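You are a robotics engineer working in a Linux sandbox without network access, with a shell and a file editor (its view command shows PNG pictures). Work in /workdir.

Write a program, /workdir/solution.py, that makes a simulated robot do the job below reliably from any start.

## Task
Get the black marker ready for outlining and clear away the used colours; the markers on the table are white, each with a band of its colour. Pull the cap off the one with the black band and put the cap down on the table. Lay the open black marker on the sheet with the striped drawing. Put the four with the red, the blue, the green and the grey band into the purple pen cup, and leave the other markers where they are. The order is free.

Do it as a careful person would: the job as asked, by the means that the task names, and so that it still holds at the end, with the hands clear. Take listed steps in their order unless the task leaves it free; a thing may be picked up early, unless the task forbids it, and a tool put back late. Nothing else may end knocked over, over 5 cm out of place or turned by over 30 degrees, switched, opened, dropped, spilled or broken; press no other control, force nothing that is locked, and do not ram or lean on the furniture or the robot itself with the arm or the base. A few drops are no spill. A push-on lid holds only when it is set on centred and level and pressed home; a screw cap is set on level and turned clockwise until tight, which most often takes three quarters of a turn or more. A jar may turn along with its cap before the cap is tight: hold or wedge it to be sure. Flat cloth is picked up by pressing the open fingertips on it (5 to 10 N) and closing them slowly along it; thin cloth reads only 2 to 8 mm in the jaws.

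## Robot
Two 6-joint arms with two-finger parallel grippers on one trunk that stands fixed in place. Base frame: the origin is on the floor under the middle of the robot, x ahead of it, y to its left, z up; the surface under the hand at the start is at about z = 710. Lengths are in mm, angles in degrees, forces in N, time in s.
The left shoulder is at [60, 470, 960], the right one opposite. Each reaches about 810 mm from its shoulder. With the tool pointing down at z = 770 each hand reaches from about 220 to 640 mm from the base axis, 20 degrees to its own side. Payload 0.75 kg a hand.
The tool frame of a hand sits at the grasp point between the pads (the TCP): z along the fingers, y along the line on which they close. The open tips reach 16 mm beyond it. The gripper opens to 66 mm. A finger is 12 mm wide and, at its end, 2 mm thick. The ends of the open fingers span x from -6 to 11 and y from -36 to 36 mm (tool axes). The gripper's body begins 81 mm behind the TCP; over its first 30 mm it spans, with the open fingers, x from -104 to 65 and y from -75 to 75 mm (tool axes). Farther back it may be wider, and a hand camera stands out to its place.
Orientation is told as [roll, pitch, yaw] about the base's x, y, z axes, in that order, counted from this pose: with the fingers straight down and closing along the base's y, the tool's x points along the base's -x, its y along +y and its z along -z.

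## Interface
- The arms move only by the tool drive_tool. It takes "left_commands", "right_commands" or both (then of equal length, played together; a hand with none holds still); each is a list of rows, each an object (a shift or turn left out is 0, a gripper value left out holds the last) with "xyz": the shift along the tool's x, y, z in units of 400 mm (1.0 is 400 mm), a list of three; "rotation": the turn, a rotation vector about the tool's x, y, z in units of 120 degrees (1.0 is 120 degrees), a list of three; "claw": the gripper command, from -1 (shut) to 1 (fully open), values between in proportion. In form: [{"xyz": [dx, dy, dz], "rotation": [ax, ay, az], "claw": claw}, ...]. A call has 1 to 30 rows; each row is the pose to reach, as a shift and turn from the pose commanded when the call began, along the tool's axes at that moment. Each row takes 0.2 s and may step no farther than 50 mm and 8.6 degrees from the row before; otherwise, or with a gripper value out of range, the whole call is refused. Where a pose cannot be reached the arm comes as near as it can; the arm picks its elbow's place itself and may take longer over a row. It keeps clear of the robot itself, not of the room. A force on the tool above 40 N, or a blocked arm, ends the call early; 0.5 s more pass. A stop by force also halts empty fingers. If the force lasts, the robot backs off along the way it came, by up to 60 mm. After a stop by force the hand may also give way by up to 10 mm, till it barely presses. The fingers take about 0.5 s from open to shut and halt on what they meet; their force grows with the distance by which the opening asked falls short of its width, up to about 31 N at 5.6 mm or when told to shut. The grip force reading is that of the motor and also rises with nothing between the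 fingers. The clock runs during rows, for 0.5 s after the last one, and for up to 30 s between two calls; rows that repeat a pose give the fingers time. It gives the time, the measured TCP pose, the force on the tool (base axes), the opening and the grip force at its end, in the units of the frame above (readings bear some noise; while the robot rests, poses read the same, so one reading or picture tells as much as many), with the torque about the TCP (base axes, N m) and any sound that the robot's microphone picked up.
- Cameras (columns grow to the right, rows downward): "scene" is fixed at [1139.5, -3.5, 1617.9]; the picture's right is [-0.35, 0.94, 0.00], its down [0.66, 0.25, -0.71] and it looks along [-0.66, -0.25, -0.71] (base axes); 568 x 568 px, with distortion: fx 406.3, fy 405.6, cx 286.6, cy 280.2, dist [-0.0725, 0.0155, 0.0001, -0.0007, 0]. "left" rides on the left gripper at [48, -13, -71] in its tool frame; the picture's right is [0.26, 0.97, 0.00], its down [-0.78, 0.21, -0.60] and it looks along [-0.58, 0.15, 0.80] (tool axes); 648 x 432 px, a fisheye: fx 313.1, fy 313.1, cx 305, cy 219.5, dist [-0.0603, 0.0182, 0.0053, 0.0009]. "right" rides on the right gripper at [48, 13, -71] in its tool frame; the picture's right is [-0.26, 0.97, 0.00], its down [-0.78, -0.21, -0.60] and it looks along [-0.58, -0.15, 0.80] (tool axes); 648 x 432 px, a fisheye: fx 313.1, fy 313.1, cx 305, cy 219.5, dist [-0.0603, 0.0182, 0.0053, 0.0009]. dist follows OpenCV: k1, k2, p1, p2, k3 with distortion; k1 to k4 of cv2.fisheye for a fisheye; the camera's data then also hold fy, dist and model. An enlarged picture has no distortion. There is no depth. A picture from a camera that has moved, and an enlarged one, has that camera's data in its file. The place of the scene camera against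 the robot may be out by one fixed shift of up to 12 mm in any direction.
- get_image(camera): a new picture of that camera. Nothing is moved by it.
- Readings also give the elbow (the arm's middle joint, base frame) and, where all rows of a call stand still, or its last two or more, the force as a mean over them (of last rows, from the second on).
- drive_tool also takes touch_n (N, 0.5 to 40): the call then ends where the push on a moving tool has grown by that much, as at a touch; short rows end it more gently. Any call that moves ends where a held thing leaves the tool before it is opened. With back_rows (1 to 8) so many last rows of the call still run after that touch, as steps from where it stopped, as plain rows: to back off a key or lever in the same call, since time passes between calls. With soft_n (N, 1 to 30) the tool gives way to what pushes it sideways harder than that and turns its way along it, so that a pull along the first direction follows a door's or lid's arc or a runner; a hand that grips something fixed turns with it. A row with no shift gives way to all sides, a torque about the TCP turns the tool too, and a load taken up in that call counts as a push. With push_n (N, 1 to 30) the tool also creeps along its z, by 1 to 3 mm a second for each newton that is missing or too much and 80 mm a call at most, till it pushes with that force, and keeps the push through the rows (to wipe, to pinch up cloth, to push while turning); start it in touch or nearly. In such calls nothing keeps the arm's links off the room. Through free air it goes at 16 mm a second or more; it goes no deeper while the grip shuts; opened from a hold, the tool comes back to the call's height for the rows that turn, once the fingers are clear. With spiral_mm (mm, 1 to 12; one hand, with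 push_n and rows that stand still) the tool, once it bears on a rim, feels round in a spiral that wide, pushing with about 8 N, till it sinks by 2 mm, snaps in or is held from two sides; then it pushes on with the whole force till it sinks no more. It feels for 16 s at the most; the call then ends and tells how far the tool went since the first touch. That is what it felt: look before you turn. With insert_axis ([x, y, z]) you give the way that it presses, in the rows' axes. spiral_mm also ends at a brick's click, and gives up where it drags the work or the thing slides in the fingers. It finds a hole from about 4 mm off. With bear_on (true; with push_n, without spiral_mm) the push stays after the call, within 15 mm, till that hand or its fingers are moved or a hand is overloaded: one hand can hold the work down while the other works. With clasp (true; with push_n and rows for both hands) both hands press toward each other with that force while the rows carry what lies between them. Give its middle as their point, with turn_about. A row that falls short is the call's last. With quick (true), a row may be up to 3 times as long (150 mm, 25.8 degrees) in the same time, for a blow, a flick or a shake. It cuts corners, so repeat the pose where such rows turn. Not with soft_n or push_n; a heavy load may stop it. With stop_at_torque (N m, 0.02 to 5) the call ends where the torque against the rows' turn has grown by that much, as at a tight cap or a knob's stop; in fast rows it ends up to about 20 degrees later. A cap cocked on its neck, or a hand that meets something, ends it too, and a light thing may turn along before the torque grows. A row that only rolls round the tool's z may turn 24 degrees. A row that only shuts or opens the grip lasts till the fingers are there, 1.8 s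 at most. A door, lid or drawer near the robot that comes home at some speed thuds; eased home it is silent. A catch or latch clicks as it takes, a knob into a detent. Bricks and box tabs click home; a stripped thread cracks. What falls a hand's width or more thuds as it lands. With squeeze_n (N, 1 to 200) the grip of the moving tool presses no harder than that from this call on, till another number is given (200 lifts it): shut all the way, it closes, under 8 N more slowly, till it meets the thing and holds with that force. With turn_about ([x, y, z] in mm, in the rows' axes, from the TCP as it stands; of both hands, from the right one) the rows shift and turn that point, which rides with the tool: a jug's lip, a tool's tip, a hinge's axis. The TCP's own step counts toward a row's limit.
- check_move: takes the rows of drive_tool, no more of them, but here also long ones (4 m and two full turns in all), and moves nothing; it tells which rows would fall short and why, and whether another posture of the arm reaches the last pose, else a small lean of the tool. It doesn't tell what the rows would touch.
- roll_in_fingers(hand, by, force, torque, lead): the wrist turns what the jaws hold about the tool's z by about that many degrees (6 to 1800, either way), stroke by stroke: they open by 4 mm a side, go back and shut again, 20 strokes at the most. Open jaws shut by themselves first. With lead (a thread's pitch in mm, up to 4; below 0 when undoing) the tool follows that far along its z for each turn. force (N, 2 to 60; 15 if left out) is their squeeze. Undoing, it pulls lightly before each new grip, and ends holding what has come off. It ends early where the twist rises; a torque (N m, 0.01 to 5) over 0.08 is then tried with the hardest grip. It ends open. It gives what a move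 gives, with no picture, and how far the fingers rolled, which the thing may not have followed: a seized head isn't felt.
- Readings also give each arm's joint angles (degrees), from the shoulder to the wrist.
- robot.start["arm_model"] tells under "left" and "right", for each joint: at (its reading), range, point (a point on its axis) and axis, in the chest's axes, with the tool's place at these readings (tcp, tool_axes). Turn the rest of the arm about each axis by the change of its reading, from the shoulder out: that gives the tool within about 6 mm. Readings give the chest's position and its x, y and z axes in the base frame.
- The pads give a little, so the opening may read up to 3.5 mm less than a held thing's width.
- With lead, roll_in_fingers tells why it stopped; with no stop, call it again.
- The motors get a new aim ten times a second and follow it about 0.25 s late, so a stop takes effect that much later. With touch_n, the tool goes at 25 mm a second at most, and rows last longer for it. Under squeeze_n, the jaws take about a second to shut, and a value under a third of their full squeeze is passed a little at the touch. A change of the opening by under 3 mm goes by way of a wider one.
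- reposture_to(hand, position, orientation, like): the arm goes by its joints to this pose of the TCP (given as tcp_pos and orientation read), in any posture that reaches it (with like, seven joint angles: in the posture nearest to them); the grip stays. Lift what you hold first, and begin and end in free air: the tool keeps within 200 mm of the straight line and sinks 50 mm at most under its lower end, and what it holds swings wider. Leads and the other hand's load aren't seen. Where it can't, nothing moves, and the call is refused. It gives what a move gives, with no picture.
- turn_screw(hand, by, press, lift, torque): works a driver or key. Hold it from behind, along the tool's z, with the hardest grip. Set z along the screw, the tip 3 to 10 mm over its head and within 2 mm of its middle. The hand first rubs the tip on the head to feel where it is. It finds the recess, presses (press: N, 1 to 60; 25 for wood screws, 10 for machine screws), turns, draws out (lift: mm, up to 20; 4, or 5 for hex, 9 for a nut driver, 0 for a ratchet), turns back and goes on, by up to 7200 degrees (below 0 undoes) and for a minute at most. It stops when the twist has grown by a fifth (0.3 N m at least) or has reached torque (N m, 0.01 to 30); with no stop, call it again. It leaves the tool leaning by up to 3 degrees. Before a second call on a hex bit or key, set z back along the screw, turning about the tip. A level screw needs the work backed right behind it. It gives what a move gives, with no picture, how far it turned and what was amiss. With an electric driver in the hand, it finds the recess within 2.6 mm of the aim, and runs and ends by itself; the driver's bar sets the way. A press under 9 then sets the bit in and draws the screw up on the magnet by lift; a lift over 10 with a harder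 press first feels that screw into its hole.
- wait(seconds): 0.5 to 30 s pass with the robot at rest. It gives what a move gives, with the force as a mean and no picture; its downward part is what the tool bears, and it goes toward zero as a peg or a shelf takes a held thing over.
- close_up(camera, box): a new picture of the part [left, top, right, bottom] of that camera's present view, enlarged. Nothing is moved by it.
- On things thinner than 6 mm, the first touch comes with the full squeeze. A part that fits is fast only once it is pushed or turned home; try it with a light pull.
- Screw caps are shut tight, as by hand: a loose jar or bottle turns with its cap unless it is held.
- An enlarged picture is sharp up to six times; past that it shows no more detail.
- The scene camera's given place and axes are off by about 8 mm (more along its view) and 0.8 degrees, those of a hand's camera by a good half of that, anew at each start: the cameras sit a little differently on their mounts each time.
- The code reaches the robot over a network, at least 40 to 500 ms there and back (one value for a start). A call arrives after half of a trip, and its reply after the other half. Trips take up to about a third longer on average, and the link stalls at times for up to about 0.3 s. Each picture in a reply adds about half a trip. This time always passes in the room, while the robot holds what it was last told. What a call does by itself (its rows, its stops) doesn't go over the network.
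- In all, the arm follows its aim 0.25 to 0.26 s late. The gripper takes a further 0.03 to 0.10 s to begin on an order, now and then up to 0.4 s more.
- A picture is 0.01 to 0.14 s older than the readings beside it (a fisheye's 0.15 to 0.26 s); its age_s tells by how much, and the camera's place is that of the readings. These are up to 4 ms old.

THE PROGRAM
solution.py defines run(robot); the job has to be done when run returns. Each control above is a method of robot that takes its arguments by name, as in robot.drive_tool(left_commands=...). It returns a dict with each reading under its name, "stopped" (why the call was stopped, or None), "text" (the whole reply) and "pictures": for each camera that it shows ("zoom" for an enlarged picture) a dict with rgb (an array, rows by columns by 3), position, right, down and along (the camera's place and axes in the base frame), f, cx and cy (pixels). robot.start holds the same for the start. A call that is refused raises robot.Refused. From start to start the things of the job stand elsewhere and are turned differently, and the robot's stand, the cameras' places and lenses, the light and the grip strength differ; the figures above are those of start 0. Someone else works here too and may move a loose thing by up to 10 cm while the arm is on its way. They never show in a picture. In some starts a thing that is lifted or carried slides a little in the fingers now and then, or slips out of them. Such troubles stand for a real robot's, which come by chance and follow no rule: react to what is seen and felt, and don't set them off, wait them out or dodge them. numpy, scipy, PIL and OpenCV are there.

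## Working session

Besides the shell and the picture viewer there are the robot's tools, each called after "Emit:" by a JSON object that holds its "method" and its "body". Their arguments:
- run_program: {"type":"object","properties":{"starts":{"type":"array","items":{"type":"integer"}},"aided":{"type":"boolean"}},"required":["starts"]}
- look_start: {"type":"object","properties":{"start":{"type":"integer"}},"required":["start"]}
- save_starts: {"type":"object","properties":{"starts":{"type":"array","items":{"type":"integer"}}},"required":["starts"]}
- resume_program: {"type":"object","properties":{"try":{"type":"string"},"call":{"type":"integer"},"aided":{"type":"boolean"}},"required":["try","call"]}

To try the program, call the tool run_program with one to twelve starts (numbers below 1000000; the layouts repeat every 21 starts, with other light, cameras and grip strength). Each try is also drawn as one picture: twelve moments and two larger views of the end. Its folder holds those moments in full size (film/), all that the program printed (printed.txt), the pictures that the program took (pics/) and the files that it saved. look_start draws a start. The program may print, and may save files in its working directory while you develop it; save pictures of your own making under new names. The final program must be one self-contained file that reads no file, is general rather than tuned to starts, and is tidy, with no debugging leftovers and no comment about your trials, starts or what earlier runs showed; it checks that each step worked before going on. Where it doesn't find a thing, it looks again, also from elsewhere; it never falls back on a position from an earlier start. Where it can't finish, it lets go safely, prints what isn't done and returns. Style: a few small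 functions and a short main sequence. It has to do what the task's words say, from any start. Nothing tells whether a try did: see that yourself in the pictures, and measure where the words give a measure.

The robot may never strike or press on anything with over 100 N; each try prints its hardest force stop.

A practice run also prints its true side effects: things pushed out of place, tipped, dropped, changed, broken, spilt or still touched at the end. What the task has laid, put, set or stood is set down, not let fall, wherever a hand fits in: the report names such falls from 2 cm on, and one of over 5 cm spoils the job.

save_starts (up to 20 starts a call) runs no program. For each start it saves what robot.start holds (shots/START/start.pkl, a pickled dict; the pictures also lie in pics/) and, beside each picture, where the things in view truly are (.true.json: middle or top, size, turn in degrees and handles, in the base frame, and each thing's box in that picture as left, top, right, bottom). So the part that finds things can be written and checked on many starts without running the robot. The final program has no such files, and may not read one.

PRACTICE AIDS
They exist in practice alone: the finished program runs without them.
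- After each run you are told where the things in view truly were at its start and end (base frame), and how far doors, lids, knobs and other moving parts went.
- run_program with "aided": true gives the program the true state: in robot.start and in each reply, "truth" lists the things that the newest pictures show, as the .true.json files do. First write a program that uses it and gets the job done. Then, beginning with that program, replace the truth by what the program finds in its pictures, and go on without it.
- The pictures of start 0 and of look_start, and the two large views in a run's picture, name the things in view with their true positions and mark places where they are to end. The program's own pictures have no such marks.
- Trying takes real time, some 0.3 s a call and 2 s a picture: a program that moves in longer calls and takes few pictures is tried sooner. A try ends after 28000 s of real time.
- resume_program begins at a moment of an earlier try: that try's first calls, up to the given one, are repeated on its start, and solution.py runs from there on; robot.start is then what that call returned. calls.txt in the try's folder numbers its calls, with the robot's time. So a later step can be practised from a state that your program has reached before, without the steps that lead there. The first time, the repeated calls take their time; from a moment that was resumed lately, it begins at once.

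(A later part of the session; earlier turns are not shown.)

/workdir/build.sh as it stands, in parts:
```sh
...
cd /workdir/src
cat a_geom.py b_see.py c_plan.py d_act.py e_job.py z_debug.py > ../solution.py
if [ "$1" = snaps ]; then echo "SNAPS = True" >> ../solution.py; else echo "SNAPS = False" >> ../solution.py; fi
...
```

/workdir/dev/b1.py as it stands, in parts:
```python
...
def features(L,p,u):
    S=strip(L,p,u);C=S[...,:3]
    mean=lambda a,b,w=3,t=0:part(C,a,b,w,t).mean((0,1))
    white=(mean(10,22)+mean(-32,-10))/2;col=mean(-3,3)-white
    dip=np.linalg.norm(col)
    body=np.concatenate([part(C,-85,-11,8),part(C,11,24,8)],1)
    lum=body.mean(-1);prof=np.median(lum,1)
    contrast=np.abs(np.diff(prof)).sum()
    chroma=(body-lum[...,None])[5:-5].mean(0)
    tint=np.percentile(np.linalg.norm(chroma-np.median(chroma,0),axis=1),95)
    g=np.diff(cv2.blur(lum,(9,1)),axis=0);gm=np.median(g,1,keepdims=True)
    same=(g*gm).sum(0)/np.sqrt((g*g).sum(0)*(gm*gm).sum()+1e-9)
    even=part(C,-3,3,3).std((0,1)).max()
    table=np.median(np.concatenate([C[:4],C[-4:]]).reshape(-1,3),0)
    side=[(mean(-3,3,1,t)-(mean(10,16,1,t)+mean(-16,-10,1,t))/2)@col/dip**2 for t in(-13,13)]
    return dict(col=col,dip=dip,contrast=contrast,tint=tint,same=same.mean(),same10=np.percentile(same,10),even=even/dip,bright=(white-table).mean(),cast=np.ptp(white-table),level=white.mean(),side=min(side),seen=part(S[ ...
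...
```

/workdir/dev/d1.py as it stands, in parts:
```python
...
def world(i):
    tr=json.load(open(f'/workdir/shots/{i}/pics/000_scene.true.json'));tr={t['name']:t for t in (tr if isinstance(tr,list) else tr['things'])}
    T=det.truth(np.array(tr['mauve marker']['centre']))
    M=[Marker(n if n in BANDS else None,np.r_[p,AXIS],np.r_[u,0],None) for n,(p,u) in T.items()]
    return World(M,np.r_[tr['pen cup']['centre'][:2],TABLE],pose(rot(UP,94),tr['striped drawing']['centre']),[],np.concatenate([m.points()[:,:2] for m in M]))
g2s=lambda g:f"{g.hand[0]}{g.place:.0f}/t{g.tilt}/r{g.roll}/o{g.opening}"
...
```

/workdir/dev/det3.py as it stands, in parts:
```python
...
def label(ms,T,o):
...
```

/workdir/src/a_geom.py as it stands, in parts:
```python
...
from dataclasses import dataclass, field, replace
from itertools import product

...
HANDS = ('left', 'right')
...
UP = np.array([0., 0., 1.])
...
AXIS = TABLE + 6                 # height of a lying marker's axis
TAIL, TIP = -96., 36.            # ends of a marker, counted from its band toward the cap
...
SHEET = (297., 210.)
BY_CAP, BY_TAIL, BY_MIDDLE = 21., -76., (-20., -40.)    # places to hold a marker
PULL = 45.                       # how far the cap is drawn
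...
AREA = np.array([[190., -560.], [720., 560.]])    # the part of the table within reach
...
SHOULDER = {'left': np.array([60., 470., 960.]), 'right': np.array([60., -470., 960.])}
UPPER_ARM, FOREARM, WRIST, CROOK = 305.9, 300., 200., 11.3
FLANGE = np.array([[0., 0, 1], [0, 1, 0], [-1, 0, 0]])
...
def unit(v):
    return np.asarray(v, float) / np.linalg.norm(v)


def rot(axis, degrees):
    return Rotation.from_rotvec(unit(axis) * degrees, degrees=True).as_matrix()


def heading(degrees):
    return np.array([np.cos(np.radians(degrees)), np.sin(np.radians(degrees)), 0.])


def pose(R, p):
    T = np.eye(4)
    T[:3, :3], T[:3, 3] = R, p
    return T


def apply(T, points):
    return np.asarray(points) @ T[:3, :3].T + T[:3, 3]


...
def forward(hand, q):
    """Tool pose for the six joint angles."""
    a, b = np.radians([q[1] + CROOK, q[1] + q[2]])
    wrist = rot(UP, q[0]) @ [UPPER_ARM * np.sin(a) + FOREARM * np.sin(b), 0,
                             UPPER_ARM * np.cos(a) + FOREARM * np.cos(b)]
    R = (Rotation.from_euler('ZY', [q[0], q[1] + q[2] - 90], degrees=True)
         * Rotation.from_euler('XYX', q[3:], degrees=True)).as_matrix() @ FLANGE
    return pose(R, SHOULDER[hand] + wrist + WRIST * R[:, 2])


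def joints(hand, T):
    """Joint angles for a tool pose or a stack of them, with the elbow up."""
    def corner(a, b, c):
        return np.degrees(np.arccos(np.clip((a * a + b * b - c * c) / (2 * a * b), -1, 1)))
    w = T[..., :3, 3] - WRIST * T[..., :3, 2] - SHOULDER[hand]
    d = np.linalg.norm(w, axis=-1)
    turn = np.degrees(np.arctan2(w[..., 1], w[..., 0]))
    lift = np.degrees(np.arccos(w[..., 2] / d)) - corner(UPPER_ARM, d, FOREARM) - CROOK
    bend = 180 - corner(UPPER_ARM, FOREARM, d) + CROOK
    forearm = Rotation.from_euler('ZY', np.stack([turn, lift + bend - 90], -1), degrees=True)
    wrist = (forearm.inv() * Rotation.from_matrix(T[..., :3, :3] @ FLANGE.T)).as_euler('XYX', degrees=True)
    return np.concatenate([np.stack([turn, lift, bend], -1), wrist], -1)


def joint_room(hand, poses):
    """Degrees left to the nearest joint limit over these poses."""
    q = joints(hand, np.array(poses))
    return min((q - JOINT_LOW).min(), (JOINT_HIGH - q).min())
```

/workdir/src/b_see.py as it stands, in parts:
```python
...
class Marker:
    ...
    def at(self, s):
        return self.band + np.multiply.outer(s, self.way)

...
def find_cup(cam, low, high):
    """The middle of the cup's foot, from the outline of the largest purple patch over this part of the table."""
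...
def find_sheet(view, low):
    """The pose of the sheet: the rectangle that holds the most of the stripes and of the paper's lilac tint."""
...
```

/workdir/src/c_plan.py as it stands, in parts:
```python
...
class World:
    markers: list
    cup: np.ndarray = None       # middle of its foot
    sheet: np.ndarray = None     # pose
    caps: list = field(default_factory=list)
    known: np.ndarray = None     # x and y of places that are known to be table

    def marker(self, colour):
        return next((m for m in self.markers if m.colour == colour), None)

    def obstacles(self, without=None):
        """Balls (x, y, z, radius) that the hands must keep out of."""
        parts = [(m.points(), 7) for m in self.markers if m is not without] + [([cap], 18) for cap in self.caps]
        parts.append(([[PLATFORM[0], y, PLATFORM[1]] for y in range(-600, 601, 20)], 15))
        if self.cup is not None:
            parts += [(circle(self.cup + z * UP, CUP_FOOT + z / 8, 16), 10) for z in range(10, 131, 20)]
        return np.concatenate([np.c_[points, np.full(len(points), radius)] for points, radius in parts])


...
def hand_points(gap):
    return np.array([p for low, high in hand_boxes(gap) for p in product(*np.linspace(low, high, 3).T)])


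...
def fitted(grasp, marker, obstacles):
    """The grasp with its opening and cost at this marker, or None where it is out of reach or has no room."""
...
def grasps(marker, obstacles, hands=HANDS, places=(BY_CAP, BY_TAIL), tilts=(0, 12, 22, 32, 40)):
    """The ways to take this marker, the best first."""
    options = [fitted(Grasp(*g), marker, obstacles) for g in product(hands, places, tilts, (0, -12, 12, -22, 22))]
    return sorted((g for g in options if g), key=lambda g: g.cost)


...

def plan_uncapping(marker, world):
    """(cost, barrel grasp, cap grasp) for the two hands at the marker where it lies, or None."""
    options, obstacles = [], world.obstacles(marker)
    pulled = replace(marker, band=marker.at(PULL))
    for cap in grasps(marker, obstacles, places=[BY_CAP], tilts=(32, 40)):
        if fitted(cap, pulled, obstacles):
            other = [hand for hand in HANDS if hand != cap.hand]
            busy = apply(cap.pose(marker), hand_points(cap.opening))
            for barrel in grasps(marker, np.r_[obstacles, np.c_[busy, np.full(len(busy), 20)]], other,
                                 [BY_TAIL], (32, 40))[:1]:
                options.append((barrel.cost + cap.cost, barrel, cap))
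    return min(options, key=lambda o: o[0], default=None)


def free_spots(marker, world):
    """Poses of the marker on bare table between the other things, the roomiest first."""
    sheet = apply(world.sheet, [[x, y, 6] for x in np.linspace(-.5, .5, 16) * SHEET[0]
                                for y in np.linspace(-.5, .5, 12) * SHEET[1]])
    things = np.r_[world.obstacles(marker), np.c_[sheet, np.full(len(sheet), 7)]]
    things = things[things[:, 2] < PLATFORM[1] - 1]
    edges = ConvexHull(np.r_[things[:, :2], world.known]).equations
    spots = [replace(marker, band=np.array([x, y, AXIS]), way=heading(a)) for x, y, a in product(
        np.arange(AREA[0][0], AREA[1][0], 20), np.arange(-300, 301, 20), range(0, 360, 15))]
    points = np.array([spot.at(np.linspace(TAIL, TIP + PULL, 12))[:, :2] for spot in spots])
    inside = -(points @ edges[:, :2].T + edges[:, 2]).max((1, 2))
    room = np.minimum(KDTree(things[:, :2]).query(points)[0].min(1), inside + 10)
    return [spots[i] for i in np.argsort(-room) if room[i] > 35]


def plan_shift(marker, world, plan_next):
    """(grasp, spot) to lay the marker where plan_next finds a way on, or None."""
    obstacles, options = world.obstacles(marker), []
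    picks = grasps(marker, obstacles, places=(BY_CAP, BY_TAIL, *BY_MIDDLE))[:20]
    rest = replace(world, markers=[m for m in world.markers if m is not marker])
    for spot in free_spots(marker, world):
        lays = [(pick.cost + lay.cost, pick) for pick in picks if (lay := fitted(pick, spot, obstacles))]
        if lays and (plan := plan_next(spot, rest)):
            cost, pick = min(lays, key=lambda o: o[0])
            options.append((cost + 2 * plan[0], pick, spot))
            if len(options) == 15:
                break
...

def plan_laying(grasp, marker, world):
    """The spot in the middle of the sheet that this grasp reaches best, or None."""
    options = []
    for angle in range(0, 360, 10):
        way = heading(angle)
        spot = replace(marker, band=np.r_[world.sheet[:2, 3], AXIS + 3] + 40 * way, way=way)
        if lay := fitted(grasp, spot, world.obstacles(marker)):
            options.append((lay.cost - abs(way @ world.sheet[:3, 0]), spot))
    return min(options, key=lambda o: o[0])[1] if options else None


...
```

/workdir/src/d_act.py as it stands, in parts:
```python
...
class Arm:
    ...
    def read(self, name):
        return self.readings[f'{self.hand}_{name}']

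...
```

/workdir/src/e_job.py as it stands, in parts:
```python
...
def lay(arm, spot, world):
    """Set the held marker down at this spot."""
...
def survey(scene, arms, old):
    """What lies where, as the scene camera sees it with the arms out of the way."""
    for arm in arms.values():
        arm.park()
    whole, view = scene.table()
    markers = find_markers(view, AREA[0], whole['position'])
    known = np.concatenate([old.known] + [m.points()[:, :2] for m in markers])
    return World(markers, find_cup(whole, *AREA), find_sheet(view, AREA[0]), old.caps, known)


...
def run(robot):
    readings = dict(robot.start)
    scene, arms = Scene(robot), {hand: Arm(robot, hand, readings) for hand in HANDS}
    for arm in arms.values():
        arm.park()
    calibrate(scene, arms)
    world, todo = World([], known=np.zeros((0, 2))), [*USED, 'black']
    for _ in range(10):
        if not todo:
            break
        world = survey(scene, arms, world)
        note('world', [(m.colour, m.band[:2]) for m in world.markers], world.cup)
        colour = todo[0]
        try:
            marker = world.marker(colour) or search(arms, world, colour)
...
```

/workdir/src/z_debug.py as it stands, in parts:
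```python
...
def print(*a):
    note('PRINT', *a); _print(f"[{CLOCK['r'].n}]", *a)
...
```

View /tmp/o.png

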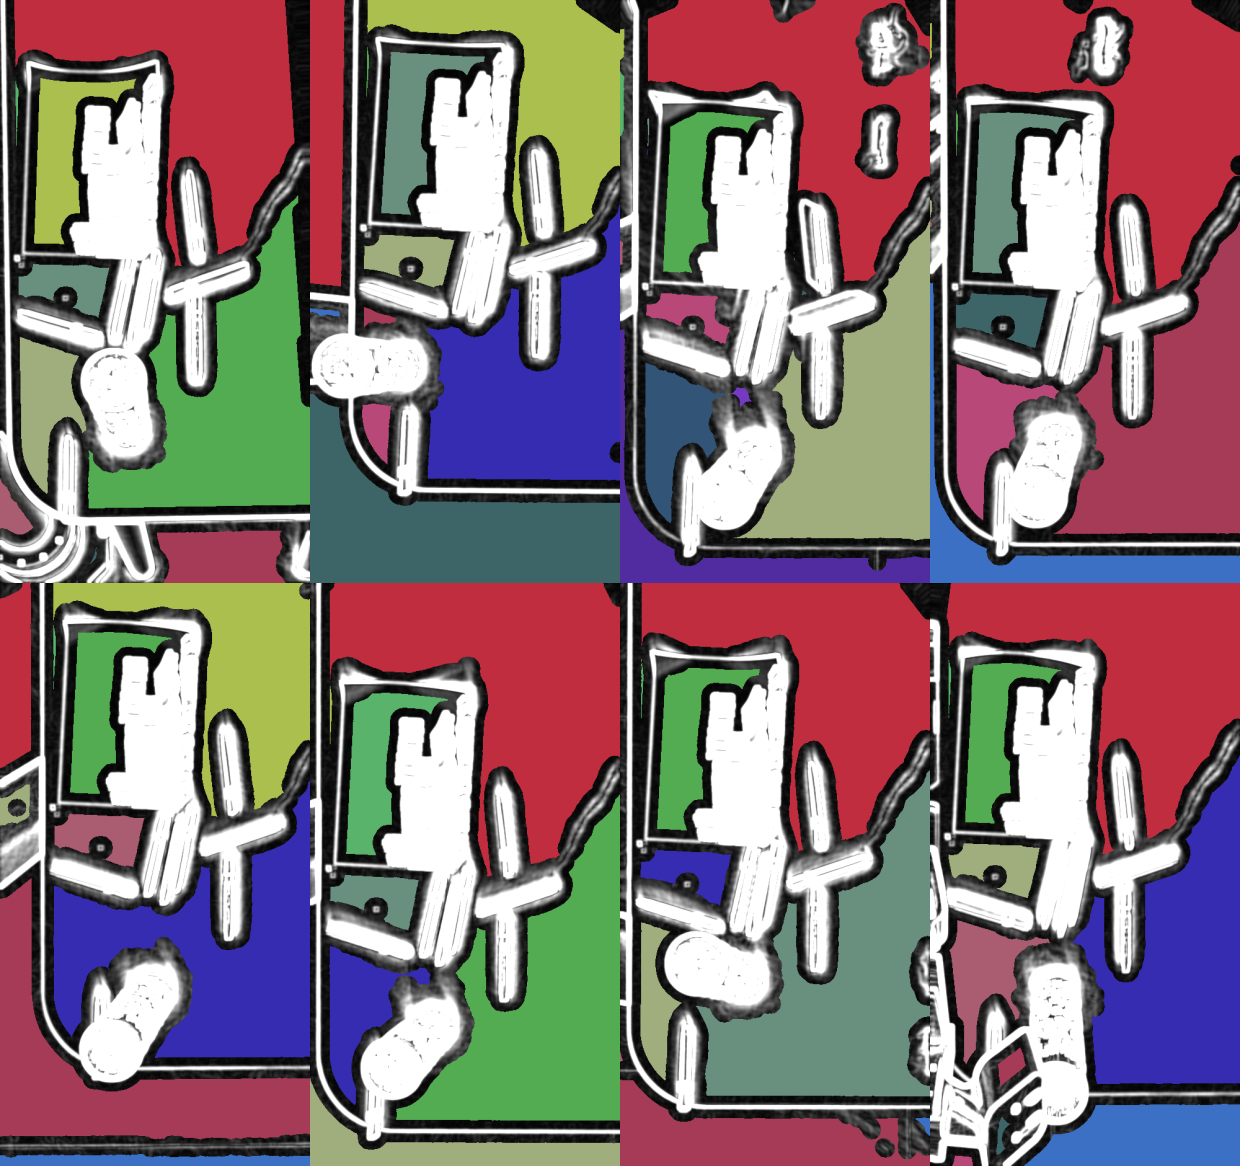

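```bash
cd /workdir/src; python3 - <<'E'
s=open('a_geom.py').read()
s=s.replace("    return Rotation.from_rotvec(unit(axis) * degrees, degrees=True).as_matrix()\n","    return cv2.Rodrigues(unit(axis) * np.radians(degrees))[0]\n")
i,j=s.index('def joints('),s.index('def joint_room')
s=s[:i]+'''def joints(hand, T):
    """The six joint angles for a tool pose, with the elbow up."""
    def corner(a, b, c):
        return np.degrees(np.arccos(np.clip((a * a + b * b - c * c) / (2 * a * b), -1, 1)))
    x, y, z = T[:3, 3] - WRIST * T[:3, 2] - SHOULDER[hand]
    span, turn = np.sqrt(x * x + y * y + z * z), np.degrees(np.arctan2(y, x))
    lift = np.degrees(np.arccos(z / span)) - corner(UPPER_ARM, span, FOREARM) - CROOK
    bend = 180 - corner(UPPER_ARM, FOREARM, span) + CROOK
    W = (rot(UP, turn) @ rot([0, 1, 0], lift + bend - 90)).T @ T[:3, :3] @ FLANGE.T
    wrist = np.arctan2([W[1, 0], np.hypot(W[0, 1], W[0, 2]), W[0, 1]], [-W[2, 0], W[0, 0], W[0, 2]])
    return np.array([turn, lift, bend, *np.degrees(wrist)])


'''+s[j:]
s=s.replace("q = joints(hand, np.array(poses))","q = np.array([joints(hand, T) for T in poses])")
s=s.replace("""    R = (Rotation.from_euler('ZY', [q[0], q[1] + q[2] - 90], degrees=True)
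         * Rotation.from_euler('XYX', q[3:], degrees=True)).as_matrix() @ FLANGE
""","""    R = (rot(UP, q[0]) @ rot([0, 1, 0], q[1] + q[2] - 90)
         @ Rotation.from_euler('XYX', q[3:], degrees=True).as_matrix() @ FLANGE)
""")
open('a_geom.py','w').write(s)
s=open('c_plan.py').read()
s=s.replace("q = joints(hand, np.array(poses))","q = np.array([joints(hand, T) for T in poses])")
i,j=s.index('def plan_uncapping('),s.index('def plan_laying')
s=s[:i]+'''def plan_uncapping(marker, world):
    """(cost, barrel grasp, cap grasp) for the two hands at the marker where it lies, or None."""
    if max(np.linalg.norm((marker.at(-30) - shoulder)[:2]) for shoulder in SHOULDER.values()) > 740:
        return None
    options, obstacles, tilts = [], world.obstacles(marker), (22, 32, 40)
    holder = min(HANDS, key=lambda hand: np.linalg.norm(world.sheet[:3, 3] - SHOULDER[hand]))
    caps = grasps(marker, obstacles, [hand for hand in HANDS if hand != holder], [BY_CAP], tilts)
    for cap in caps[:4]:
        if fitted(cap, replace(marker, band=marker.at(PULL)), obstacles):
            busy = apply(cap.pose(marker), hand_points(cap.opening))
            crowded = np.r_[obstacles, np.c_[busy, np.full(len(busy), 25)]]
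            options += [(barrel.cost + cap.cost, barrel, cap)
                        for barrel in grasps(marker, crowded, [holder], [BY_TAIL], tilts)]
    return min(options, key=lambda o: o[0], default=None)


def free_spots(marker, world):
    """Poses of the marker on bare table, from the middle between the arms outward."""
    sheet = apply(world.sheet, [[x, y, 6] for x in np.linspace(-.5, .5, 16) * SHEET[0]
                                for y in np.linspace(-.5, .5, 12) * SHEET[1]])
    things = np.r_[world.obstacles(marker)[:, :3], sheet]
    spots = [replace(marker, band=np.array([x, y, AXIS]), way=heading(a)) for x, y, a in product(
        np.arange(AREA[0][0], AREA[1][0], 20), np.arange(-300, 301, 25), range(0, 360, 15))]
    points = np.array([spot.at(np.linspace(TAIL, TIP + PULL, 12))[:, :2] for spot in spots])
    edges = ConvexHull(world.table).equations
    free = ((points @ edges[:, :2].T + edges[:, 2]).max((1, 2)) < -25) & (
        KDTree(things[:, :2]).query(points)[0].min(1) > 35)
    return sorted(compress(spots, free), key=lambda spot: np.linalg.norm(spot.at(-30) - [400, 0, AXIS]))


def plan_shift(marker, world, plan_next):
    """(grasp, spot) to lay the marker where plan_next finds a way on, or None."""
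    obstacles, options = world.obstacles(marker), []
    picks = grasps(marker, obstacles, places=(BY_CAP, BY_TAIL, *BY_MIDDLE))[:20]
    rest = replace(world, markers=[m for m in world.markers if m is not marker])
    for spot in free_spots(marker, world) if picks else []:
        if plan := plan_next(spot, rest):
            options += [(pick.cost + laying.cost + 2 * plan[0], pick, spot)
                        for pick in picks if (laying := fitted(pick, spot, obstacles))]
        if options and min(o[0] for o in options) < 5 + len(options) / 100:
            break
    return min(options, key=lambda o: o[0])[1:] if options else None


'''+s[j:]
s=s.replace("    known: np.ndarray = None     # x and y of places that are known to be table","    table: np.ndarray = None     # x and y of places that are known to be table")
s=s.replace("if lay := fitted(grasp, spot, world.obstacles(marker)):\n            options.append((lay.cost","if laying := fitted(grasp, spot, world.obstacles(marker)):\n            options.append((laying.cost")
open('c_plan.py','w').write(s)
s=open('a_geom.py').read().replace("import product","import compress, product");open('a_geom.py','w').write(s)
s=open('b_see.py').read()
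s+='''def bare_table(view, low, things):
    """Points of the plain stretches that no edge parts from the space between these things."""
    edges = cv2.morphologyEx(cv2.GaussianBlur(view, (0, 0), 2), cv2.MORPH_GRADIENT, np.ones((5, 5))).max(2) > .04
    labels, _ = ndimage.label(ndimage.distance_transform_edt(~edges * view[..., 3]) > 14)
    between = cv2.fillConvexPoly(np.zeros(labels.shape, np.uint8), cv2.convexHull(np.int32(things - low)), 1)
    chosen = np.unique(labels[cv2.erode(between, np.ones((61, 61))) > 0])
    points = np.argwhere(np.isin(labels, chosen[chosen > 0])[::10, ::10])[:, ::-1] * 10 + low
    return points[KDTree(things).query(points)[0] < 140]


'''
open('b_see.py','w').write(s)
s=open('e_job.py').read()
s=s.replace("""    known = np.concatenate([old.known] + [m.points()[:, :2] for m in markers])
    return World(markers, find_cup(whole, *AREA), find_sheet(view, AREA[0]), old.caps, known)
""","""    things = np.concatenate([old.table] + [m.points()[:, :2] for m in markers])
    table = things if len(old.table) else np.r_[things, bare_table(view, AREA[0], things)]
    return World(markers, find_cup(whole, *AREA), find_sheet(view, AREA[0]), old.caps, table)
""").replace("known=np","table=np")
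open('e_job.py','w').write(s)
s=open('../dev/d1.py').read()
s=s.replace("[],np.concatenate([m.points()[:,:2] for m in M]))","[],np.array(tr['mauve marker']['centre'][:2])-[400,-101]+np.array([[250,-450],[700,-450],[700,100],[600,215],[320,215],[250,150]]))")
open('../dev/d1.py','w').write(s)
E
cd ../dev; python3 -c "
from d1 import *
import base
q=np.array([20,10,70,40,50,-100.]);print(joints('left',forward('left',q)),np.abs(forward('left',q)-base.forward('left',q)).max())"; time python3 d1.py | cut -c1-210 | grep -E "NONE|shift|black" | head -40
```

```text
[  20.   10.   70.   40.   50. -100.] 1.1368683772161603e-13
     black r-76/t22/r0/o36 [310. -50.] [-3. 10.] c1.7 r-76/t40/r0/o36 l21/t22/r0/o36 lay [ 0. 10.] 3s
     black r-76/t32/r0/o36 [490. 125.] [5. 9.] c4.0 r-76/t32/r0/o36 l21/t32/r0/o36 lay [ 0. 10.] 9s
     black r-76/t40/r0/o36 [450. 100.] [ 0. 10.] c2.4 r-76/t40/r0/o36 l21/t22/r0/o36 lay [ 0. 10.] 13s
     black r-76/t32/r0/o36 [550.  50.] [ 3. 10.] c6.8 r-76/t40/r0/o36 l21/t22/r-12/o36 lay [ 0. 10.] 7s
4 cup [392. 176.] m [408. -33.] | blue l21/t32/r0/o36 a0 l15 c3.8 | grey l-76/t22/r12/o36 a0 l15 c3.8 | red shift l-40/t0/r0/o36 [290. 100.] | green l21/t22/r12/o36 a0 l15 c1.2
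     black r-76/t22/r0/o36 [530.  25.] [ 3. 10.] c5.6 r-76/t32/r0/o36 l21/t32/r-12/o36 lay [ 0. 10.] 26s
     black r-76/t22/r0/o36 [370. -50.] [-3. 10.] c3.1 r-76/t40/r0/o36 l21/t22/r-12/o36 lay [ 0. 10.] 3s
     black r-76/t32/r0/o36 [490. 100.] [ 3. 10.] c2.1 r-76/t40/r0/o36 l21/t32/r0/o36 lay [ 0. 10.] 10s
     black r-76/t22/r0/o36 [310. 175.] [ 0. 10.] c5.4 r-76/t32/r0/o36 l21/t40/r0/o26 lay [ 0. 10.] 7s
     black r-40/t22/r0/o36 [290.  25.] [ 0. 10.] c2.6 r-76/t40/r0/o36 l21/t22/r0/o36 lay [ 0. 10.] 3s
9 cup [398.  94.] m [408. -83.] | blue r21/t22/r0/o36 a15 l15 c3.3 | grey r21/t22/r12/o36 a15 l15 c1.8 | red shift r-76/t0/r0/o36 [330.   0.] | green l21/t22/r0/o36 a0 l15 c1.2
     black r-76/t22/r0/o36 [290. 100.] [ 0. 10.] c1.7 r-76/t22/r0/o36 l21/t40/r0/o36 lay [ 0. 10.] 4s
     black r-76/t22/r0/o36 [310.  75.] [-3. 10.] c3.1 r-76/t32/r0/o36 l21/t40/r12/o36 lay [ 0. 10.] 3s
     black r-76/t22/r0/o36 [310. 150.] [ 3. 10.] c3.0 r-76/t22/r0/o36 l21/t40/r0/o36 lay [ 0. 10.] 10s
     black r-40/t22/r0/o36 [310.  25.] [ 0. 10.] c1.8 r-76/t40/r0/o36 l21/t22/r0/o36 lay [ 0. 10.] 3s
     black r-76/t22/r0/o36 [310. 125.] [ 0. 10.] c1.8 r-76/t22/r0/o36 l21/t40/r0/o36 lay [ 0. 10.] 3s
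     black r-76/t22/r0/o36 [490.  75.] [ 3. 10.] c2.0 r-76/t32/r0/o36 l21/t32/r0/o36 lay [ 0. 10.] 2s
     black r-76/t22/r0/o36 [310.   0.] [-3. 10.] c3.0 r-76/t32/r0/o36 l21/t32/r12/o36 lay [ 0. 10.] 4s
     black r-76/t22/r0/o36 [490. -25.] [-3. 10.] c2.8 r-76/t32/r0/o36 l21/t32/r0/o36 lay [ 0. 10.] 8s
     black r-76/t22/r0/o36 [310. -25.] [-3. 10.] c2.3 r-76/t40/r0/o36 l21/t22/r0/o36 lay [ 0. 10.] 3s
     black r-76/t22/r0/o36 [310. 100.] [-3. 10.] c3.1 r-76/t22/r0/o36 l21/t40/r12/o36 lay [ 0. 10.] 4s
19 cup [305.  87.] m [408. -83.] | blue r21/t22/r0/o36 a105 l15 c4.3 | grey l-76/t40/r0/o36 a0 l15 c2.0 | red shift r-76/t0/r-12/o36 [ 570. -250.] | green l21/t22/r0/o36 a-90 l15 c2.2
     black r-76/t22/r0/o36 [490. -25.] [-3. 10.] c2.8 r-76/t32/r0/o36 l21/t32/r0/o36 lay [ 0. 10.] 261s
     black r-76/t22/r0/o36 [290. 100.] [ 0. 10.] c1.7 r-76/t22/r0/o36 l21/t40/r0/o36 lay [ 0. 10.] 4s
real	5m22.619s
user	6m29.483s
sys	0m0.440s
```

```bash
cd /workdir; ls; cat build.sh; wc -l src/*; cat src/a_geom.py src/b_see.py
```

```text
build.sh
dev
mont.py
pics
runs
shots
solution.py
src
start0
#!/bin/bash
# usage: build.sh [snaps|plain]
cd /workdir/src
cat a_geom.py b_see.py c_plan.py d_act.py e_job.py z_debug.py > ../solution.py
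if [ "$1" = snaps ]; then echo "SNAPS = True" >> ../solution.py; else echo "SNAPS = False" >> ../solution.py; fi
python3 -c "import ast;ast.parse(open('../solution.py').read())"
  102 src/a_geom.py
  219 src/b_see.py
  201 src/c_plan.py
  210 src/d_act.py
  202 src/e_job.py
   36 src/z_debug.py
  970 total
"""Uncap the black marker, lay it on the striped drawing and put four used markers into the pen cup."""
from dataclasses import dataclass, field, replace
from itertools import compress, product

import cv2
import numpy as np
from scipy import ndimage
from scipy.optimize import least_squares
from scipy.spatial import ConvexHull, KDTree
from scipy.spatial.transform import Rotation

HANDS = ('left', 'right')
USED = ('blue', 'grey', 'red', 'green')
UP = np.array([0., 0., 1.])
TABLE = 710.
AXIS = TABLE + 6                 # height of a lying marker's axis
TAIL, TIP = -96., 36.            # ends of a marker, counted from its band toward the cap
CUP_FOOT, CUP_RIM, CUP_HEIGHT = 33., 43., 98.
SHEET = (297., 210.)
BY_CAP, BY_TAIL, BY_MIDDLE = 21., -76., (-20., -40.)    # places to hold a marker
PULL = 45.                       # how far the cap is drawn
NEAR = 70.                       # from here a hand looks at what it is to take
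HIGH = TABLE + 150               # clear of all that stands on the table
AREA = np.array([[190., -560.], [720., 560.]])    # the part of the table within reach
PLATFORM = (160., 835.)          # x and z of the edge that the arms stand behind
# A band against the white beside it, in log colour: brightness, red over green, blue over green.
BANDS = {'black': (-1.27, 0, .03), 'blue': (-.41, -.2, .37), 'red': (-.88, 1.11, -.03),
         'green': (-.88, -1.2, -.15), 'grey': (-.24, -.01, -.02)}

SHOULDER = {'left': np.array([60., 470., 960.]), 'right': np.array([60., -470., 960.])}
UPPER_ARM, FOREARM, WRIST, CROOK = 305.9, 300., 200., 11.3
FLANGE = np.array([[0., 0, 1], [0, 1, 0], [-1, 0, 0]])
JOINT_LOW = np.array([-170, -60, 25, -170, 14, -170])
JOINT_HIGH = np.array([170, 68, 150, 170, 122, 170])
DOWN = np.diag([-1., 1., -1.])


class Trouble(Exception):
    """A step did not work; the job goes on after a fresh look."""


# ---------------------------------------------------------------- geometry

def unit(v):
    return np.asarray(v, float) / np.linalg.norm(v)


def rot(axis, degrees):
    return cv2.Rodrigues(unit(axis) * np.radians(degrees))[0]


def heading(degrees):
    return np.array([np.cos(np.radians(degrees)), np.sin(np.radians(degrees)), 0.])


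def pose(R, p):
    T = np.eye(4)
    T[:3, :3], T[:3, 3] = R, p
    return T


def apply(T, points):
    return np.asarray(points) @ T[:3, :3].T + T[:3, 3]


def shifted(T, by):
    return pose(T[:3, :3], T[:3, 3] + by)


def circle(centre, radius, n=24):
    return centre + radius * np.array([heading(a) for a in np.arange(n) * 360 / n])


def forward(hand, q):
    """Tool pose for the six joint angles."""
    a, b = np.radians([q[1] + CROOK, q[1] + q[2]])
    wrist = rot(UP, q[0]) @ [UPPER_ARM * np.sin(a) + FOREARM * np.sin(b), 0,
                             UPPER_ARM * np.cos(a) + FOREARM * np.cos(b)]
    R = (rot(UP, q[0]) @ rot([0, 1, 0], q[1] + q[2] - 90)
         @ Rotation.from_euler('XYX', q[3:], degrees=True).as_matrix() @ FLANGE)
    return pose(R, SHOULDER[hand] + wrist + WRIST * R[:, 2])


def joints(hand, T):
    """The six joint angles for a tool pose, with the elbow up."""
    def corner(a, b, c):
        return np.degrees(np.arccos(np.clip((a * a + b * b - c * c) / (2 * a * b), -1, 1)))
    x, y, z = T[:3, 3] - WRIST * T[:3, 2] - SHOULDER[hand]
    span, turn = np.sqrt(x * x + y * y + z * z), np.degrees(np.arctan2(y, x))
    lift = np.degrees(np.arccos(z / span)) - corner(UPPER_ARM, span, FOREARM) - CROOK
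    bend = 180 - corner(UPPER_ARM, FOREARM, span) + CROOK
    W = (rot(UP, turn) @ rot([0, 1, 0], lift + bend - 90)).T @ T[:3, :3] @ FLANGE.T
    wrist = np.arctan2([W[1, 0], np.hypot(W[0, 1], W[0, 2]), W[0, 1]], [-W[2, 0], W[0, 0], W[0, 2]])
    return np.array([turn, lift, bend, *np.degrees(wrist)])


def joint_room(hand, poses):
    """Degrees left to the nearest joint limit over these poses."""
    q = np.array([joints(hand, T) for T in poses])
    return min((q - JOINT_LOW).min(), (JOINT_HIGH - q).min())


# ---------------------------------------------------------------- seeing

@dataclass
class Marker:
    colour: str          # None for the ones that stay
    band: np.ndarray     # middle of the band
    way: np.ndarray      # from the tail toward the cap
    eye: np.ndarray      # where it was seen from

    def at(self, s):
        return self.band + np.multiply.outer(s, self.way)

    def points(self):
        return self.at(np.linspace(TAIL + 4, TIP - 4, 18))


def project(cam, points):
    X = (np.asarray(points, float) - cam['position']) @ np.array([cam['right'], cam['down'], cam['along']]).T
    xy = X[..., :2] / np.maximum(X[..., 2:], 1e-3)
    r = np.linalg.norm(xy, axis=-1, keepdims=True) + 1e-9
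    k = cam.get('dist')
    if cam.get('model') == 'fisheye':
        xy = xy * np.arctan(r) / r * np.polyval([*k[::-1], 1], np.arctan(r) ** 2)
    elif k is not None:
        xy = xy * np.polyval([k[4], k[1], k[0], 1], np.minimum(r * r, 2))
    return xy * [cam['f'], cam.get('fy', cam['f'])] + [cam['cx'], cam['cy']]


def hidden(cam):
    return cam.get('hidden', np.zeros(cam['rgb'].shape[:2], bool))


def top_view(cams, low, high):
    """The pictures as one map of the table, a pixel a millimetre: log colour and, fourth, whether it was seen."""
    size = np.round(np.subtract(high, low)).astype(int)[:2]
    x, y = np.meshgrid(*[low[i] + np.arange(2 * size[i]) / 2 - .25 for i in (0, 1)])
    points = np.dstack([x, y, np.full_like(x, AXIS)])
    total = 0
    for cam in cams:
        weight = ndimage.distance_transform_edt(np.pad(~hidden(cam), 1))[1:-1, 1:-1]
        picture = np.dstack([cam['rgb'] * weight[..., None], weight]).astype(np.float32)
        total = total + cv2.remap(picture, project(cam, points).astype(np.float32), None, cv2.INTER_LINEAR)
    total = cv2.resize(total, tuple(size), interpolation=cv2.INTER_AREA)
    seen = total[..., 3] > .5
    nearest = ndimage.distance_transform_edt(~seen, return_distances=False, return_indices=True)
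    rgb = (total[..., :3] / (total[..., 3:] + 1e-6))[tuple(nearest)]
    return np.dstack([np.log(rgb + 8), seen]).astype(np.float32)


def rod_evidence(view):
    """High on a light ridge between two edges that runs along the rows."""
    def beside(a, d):
        return np.roll(a, -d, 0)
    light = cv2.blur(view @ np.float32([1 / 3, 1 / 3, 1 / 3, 0]), (22, 1))
    edge = cv2.blur(cv2.dilate(np.abs(beside(light, 1) - beside(light, -1)), np.ones((3, 1))), (1, 3))
    dark, bright = cv2.erode(light, np.ones((5, 1))), cv2.dilate(light, np.ones((7, 1)))
    best = 0
    for r in (6, 8, 10):
        ridge = bright - np.maximum(beside(dark, -r - 1), beside(dark, r + 1))
        best = np.maximum(best, ridge * np.sqrt(beside(edge, -r) * beside(edge, r)))
    return np.sqrt(best) * (cv2.blur(view[..., 3], (22, 9)) > .9)


def marker_guesses(view):
    """Pixels and directions at which a plain rod has a band, the likeliest first."""
    extent, guesses = np.array(view.shape[1::-1]), []
    for angle in range(0, 180, 4):
        R = rot(UP, angle)[:2, :2]
        size = (np.abs(R) @ extent + [100, 20]).astype(int)
        A = np.c_[R, extent / 2 - R @ size / 2]
        turned = cv2.warpAffine(view, A, tuple(size), flags=cv2.INTER_LINEAR | cv2.WARP_INVERSE_MAP)
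        rod, colour = rod_evidence(turned), cv2.blur(turned, (11, 9))
        for sign in (1, -1):
            v, u = np.nonzero(np.minimum.reduce([np.roll(rod, -sign * s, 1) for s in (-22, -48, -76)]) > .015)

            def along(a, *places):
                return np.stack([a[v, (u + sign * s) % size[0]] for s in places])
            white, band = along(colour, 17, -17, -32, -47, -62, -77)[..., :3], colour[v, u, :3]
            dip = np.linalg.norm(np.maximum(white[:3] - band, 0), axis=2).min(0)
            uneven = np.abs(white - np.median(white, 0)).mean((0, 2))
            plain = np.ptp(white - white.mean(2, keepdims=True), axis=0).max(1) < .14
            score = along(rod, 20, -22, -48, -76).prod(0) ** .125 * dip / (.04 + uneven) * plain
            peaks = np.zeros(rod.shape, np.float32)
            peaks[v, u] = score
            for i in np.flatnonzero((peaks[v, u] >= cv2.dilate(peaks, np.ones((9, 15)))[v, u]) & (score > .6)):
                guesses.append((score[i], A @ [u[i], v[i], 1], sign * R[:, 0]))
    return [g[1:] for g in sorted(guesses, key=lambda g: -g[0])]


def strip(view, p, way, first, last, half):
    """The part of a map that lies along a marker, the marker's axis in the middle row."""
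    A = np.c_[way, [-way[1], way[0]]]
    return cv2.warpAffine(view, np.c_[A, p + A @ [first, -half]], (last - first + 1, 2 * half + 1),
                          flags=cv2.INTER_LINEAR | cv2.WARP_INVERSE_MAP, borderMode=cv2.BORDER_REPLICATE)


def centre_marker(view, p, way):
    """Turn a guess till its edges are sharpest, and put it on the middle of the band."""
    def sharpness(w):
        return np.abs(np.diff(strip(view, p, w, -85, 28, 9)[..., :3].mean((1, 2)))).sum()
    for _ in range(2):
        way = max((rot(UP, a)[:2, :2] @ way for a in np.arange(-4, 4.1, .5)), key=sharpness)
        near = strip(view, p, way, -24, 24, 11)[..., :3]
        change = near - np.median(np.r_['1', near[:, :14], near[:, -14:]], 1, keepdims=True)
        band = np.median(change[8:15, 21:28], (0, 1))
        depth = change @ unit(band + 1e-6)
        alike = np.clip(2 * depth / np.linalg.norm(band + 1e-6), 0, 1) * (depth > .9 * np.linalg.norm(change, axis=2))
        fit = cv2.blur(alike, (13, 13))[6:17, 18:31]
        across, along = ndimage.center_of_mass(np.maximum(fit - .85 * fit.max(), 0) + 1e-9)
        p = p + (along - 6) * way + (across - 5) * np.array([-way[1], way[0]])
    return p, way


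def band_colour(view, p, way):
    """The band's colour against the white, or None where this is no plain white rod with a band."""
    body = np.r_['1', strip(view, p, way, -85, -11, 8), strip(view, p, way, 11, 24, 8)]
    light = body[..., :3].mean(2)
    slopes = np.diff(cv2.blur(light, (9, 1)), axis=0)
    profile = np.median(slopes, 1)
    straight = profile @ slopes / (np.linalg.norm(slopes, axis=0) * np.linalg.norm(profile) + 1e-9)
    hue = (body[..., :3] - light[..., None])[5:-5].mean(0)
    stained = np.percentile(np.linalg.norm(hue - np.median(hue, 0), axis=1), 95)
    line = strip(view, p, way, -32, 22, 3)[..., :3].mean(0)
    r, g, b = line[29:36].mean(0) - (line[:22].mean(0) + line[42:].mean(0)) / 2
    rod = straight.mean() > .8 and straight[-10:].mean() > .3 and np.abs(profile).sum() > .45
    if rod and body[4:-4, :, 3].mean() > .9 and stained < .12 and min(r, g, b) < -.1:
        return np.array([(r + g + b) / 3, r - g, b - g])
    return None


def colour_name(colour):
    for name, known in BANDS.items():
        strength = colour @ known / np.dot(known, known)
        if .45 < strength < 1.8 and unit(colour) @ unit(known) > .94:
            return name
    return None


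def find_markers(view, low, eye):
    """The markers in a map whose corner lies at low, the clearest first."""
    found, tested = [], 0

    def taken(p, way):
        points = Marker(None, np.r_[p + low[:2], AXIS], np.r_[way, 0], eye).points()
        return any((np.linalg.norm(points[:, None] - m.points(), axis=2).min(1) < 9).mean() > .3 for m in found)
    for p, way in marker_guesses(view):
        if tested < 120 and not taken(p, way):
            tested += 1
            p, way = centre_marker(view, p, way)
            colour = band_colour(view, p, way)
            if colour is not None and not taken(p, way):
                marker = Marker(colour_name(colour), np.r_[p + low[:2], AXIS], np.r_[way, 0], eye)
                sight = eye - marker.band
                marker.band = marker.at(5 * (sight @ marker.way) / sight[2])    # the band's top was seen
                found.append(marker)
    return found


def cup_outline(foot):
    return np.r_[circle(foot, CUP_FOOT, 48), circle(foot + CUP_HEIGHT * UP, CUP_RIM, 48)]


def find_cup(cam, low, high):
    """The middle of the cup's foot, from the outline of the largest purple patch over this part of the table."""
    r, g, b = np.log(cv2.GaussianBlur(cam['rgb'], (0, 0), 1) + 8.).transpose(2, 0, 1)
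    magenta = (r + b) / 2 - g
    purple = (magenta > .24) & (np.abs(r - b) < .3 + magenta / 2) & ~hidden(cam)
    labels, _ = ndimage.label(ndimage.binary_dilation(purple))
    blind = ndimage.binary_dilation(hidden(cam), iterations=3, border_value=1)
    places = np.array(list(product(*[np.arange(low[i], high[i], 10.) for i in (0, 1)], [TABLE])))
    middles = project(cam, places + CUP_HEIGHT / 2 * UP)
    ways = circle(0, 1)[:, :2]
    for label in np.argsort(-np.bincount(labels[purple], minlength=1))[:3]:
        pixels = np.argwhere(purple & (labels == label))[:, ::-1]
        if len(pixels) < 150:
            break
        ends = pixels[np.argmax(pixels @ ways.T, 0)]
        clear = ~blind[ends[:, 1], ends[:, 0]]
        guess = places[np.argmin(np.linalg.norm(middles - pixels.mean(0), axis=1))]
        scale = np.linalg.norm(guess + CUP_HEIGHT / 2 * UP - cam['position']) / cam['f']

        def misfit(foot):
            outline = (project(cam, cup_outline(foot)) @ ways.T).max(0)
            return np.r_[((ends * ways).sum(1) - outline)[clear] * scale, (foot[2] - TABLE) * scale]
        fit = least_squares(misfit, guess, loss='soft_l1')
        if clear.sum() >= 10 and np.abs(fit.fun).mean() < 2 + scale and np.linalg.norm(fit.x - guess) < 60:
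            return fit.x
    return None


def find_sheet(view, low):
    """The pose of the sheet: the rectangle that holds the most of the stripes and of the paper's lilac tint."""
    hue, seen = view[..., [0, 2]] - view[..., 1:2], view[..., 3]
    striped = cv2.blur(np.float32(hue - cv2.blur(hue, (21, 21)) < -.15), (31, 31)).min(2) > .12
    tint = hue.mean(2) - np.median(hue.mean(2)[seen > 0])
    paper = np.where(tint < .2, np.clip(tint / .03 - 1, -1, 1), 0)
    evidence = cv2.resize(np.float32(np.where(striped & (cv2.blur(tint, (21, 21)) < .25), 3, paper) * seen), None, fx=.25, fy=.25,
                          interpolation=cv2.INTER_AREA)
    best = (.45, None)
    for angle in range(0, 180, 4):
        window = np.zeros((101, 101), np.float32)
        cv2.fillConvexPoly(window, np.int32(cv2.boxPoints(((50, 50), np.divide(SHEET, 4), angle))), 1)
        score = cv2.filter2D(evidence, -1, window / window.sum(), borderType=cv2.BORDER_CONSTANT)
        _, top, _, place = cv2.minMaxLoc(score)
        if top > best[0]:
            best = (top, pose(rot(UP, angle), [*(np.add(place, .5) * 4 + low[:2]), TABLE]))
    return best[1]


def bare_table(view, low, things):
    """Points of the plain stretches that no edge parts from the space between these things."""
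    edges = cv2.morphologyEx(cv2.GaussianBlur(view, (0, 0), 2), cv2.MORPH_GRADIENT, np.ones((5, 5))).max(2) > .04
    labels, _ = ndimage.label(ndimage.distance_transform_edt(~edges * view[..., 3]) > 14)
    between = cv2.fillConvexPoly(np.zeros(labels.shape, np.uint8), cv2.convexHull(np.int32(things - low)), 1)
    chosen = np.unique(labels[cv2.erode(between, np.ones((61, 61))) > 0])
    points = np.argwhere(np.isin(labels, chosen[chosen > 0])[::10, ::10])[:, ::-1] * 10 + low
    return points[KDTree(things).query(points)[0] < 140]
```

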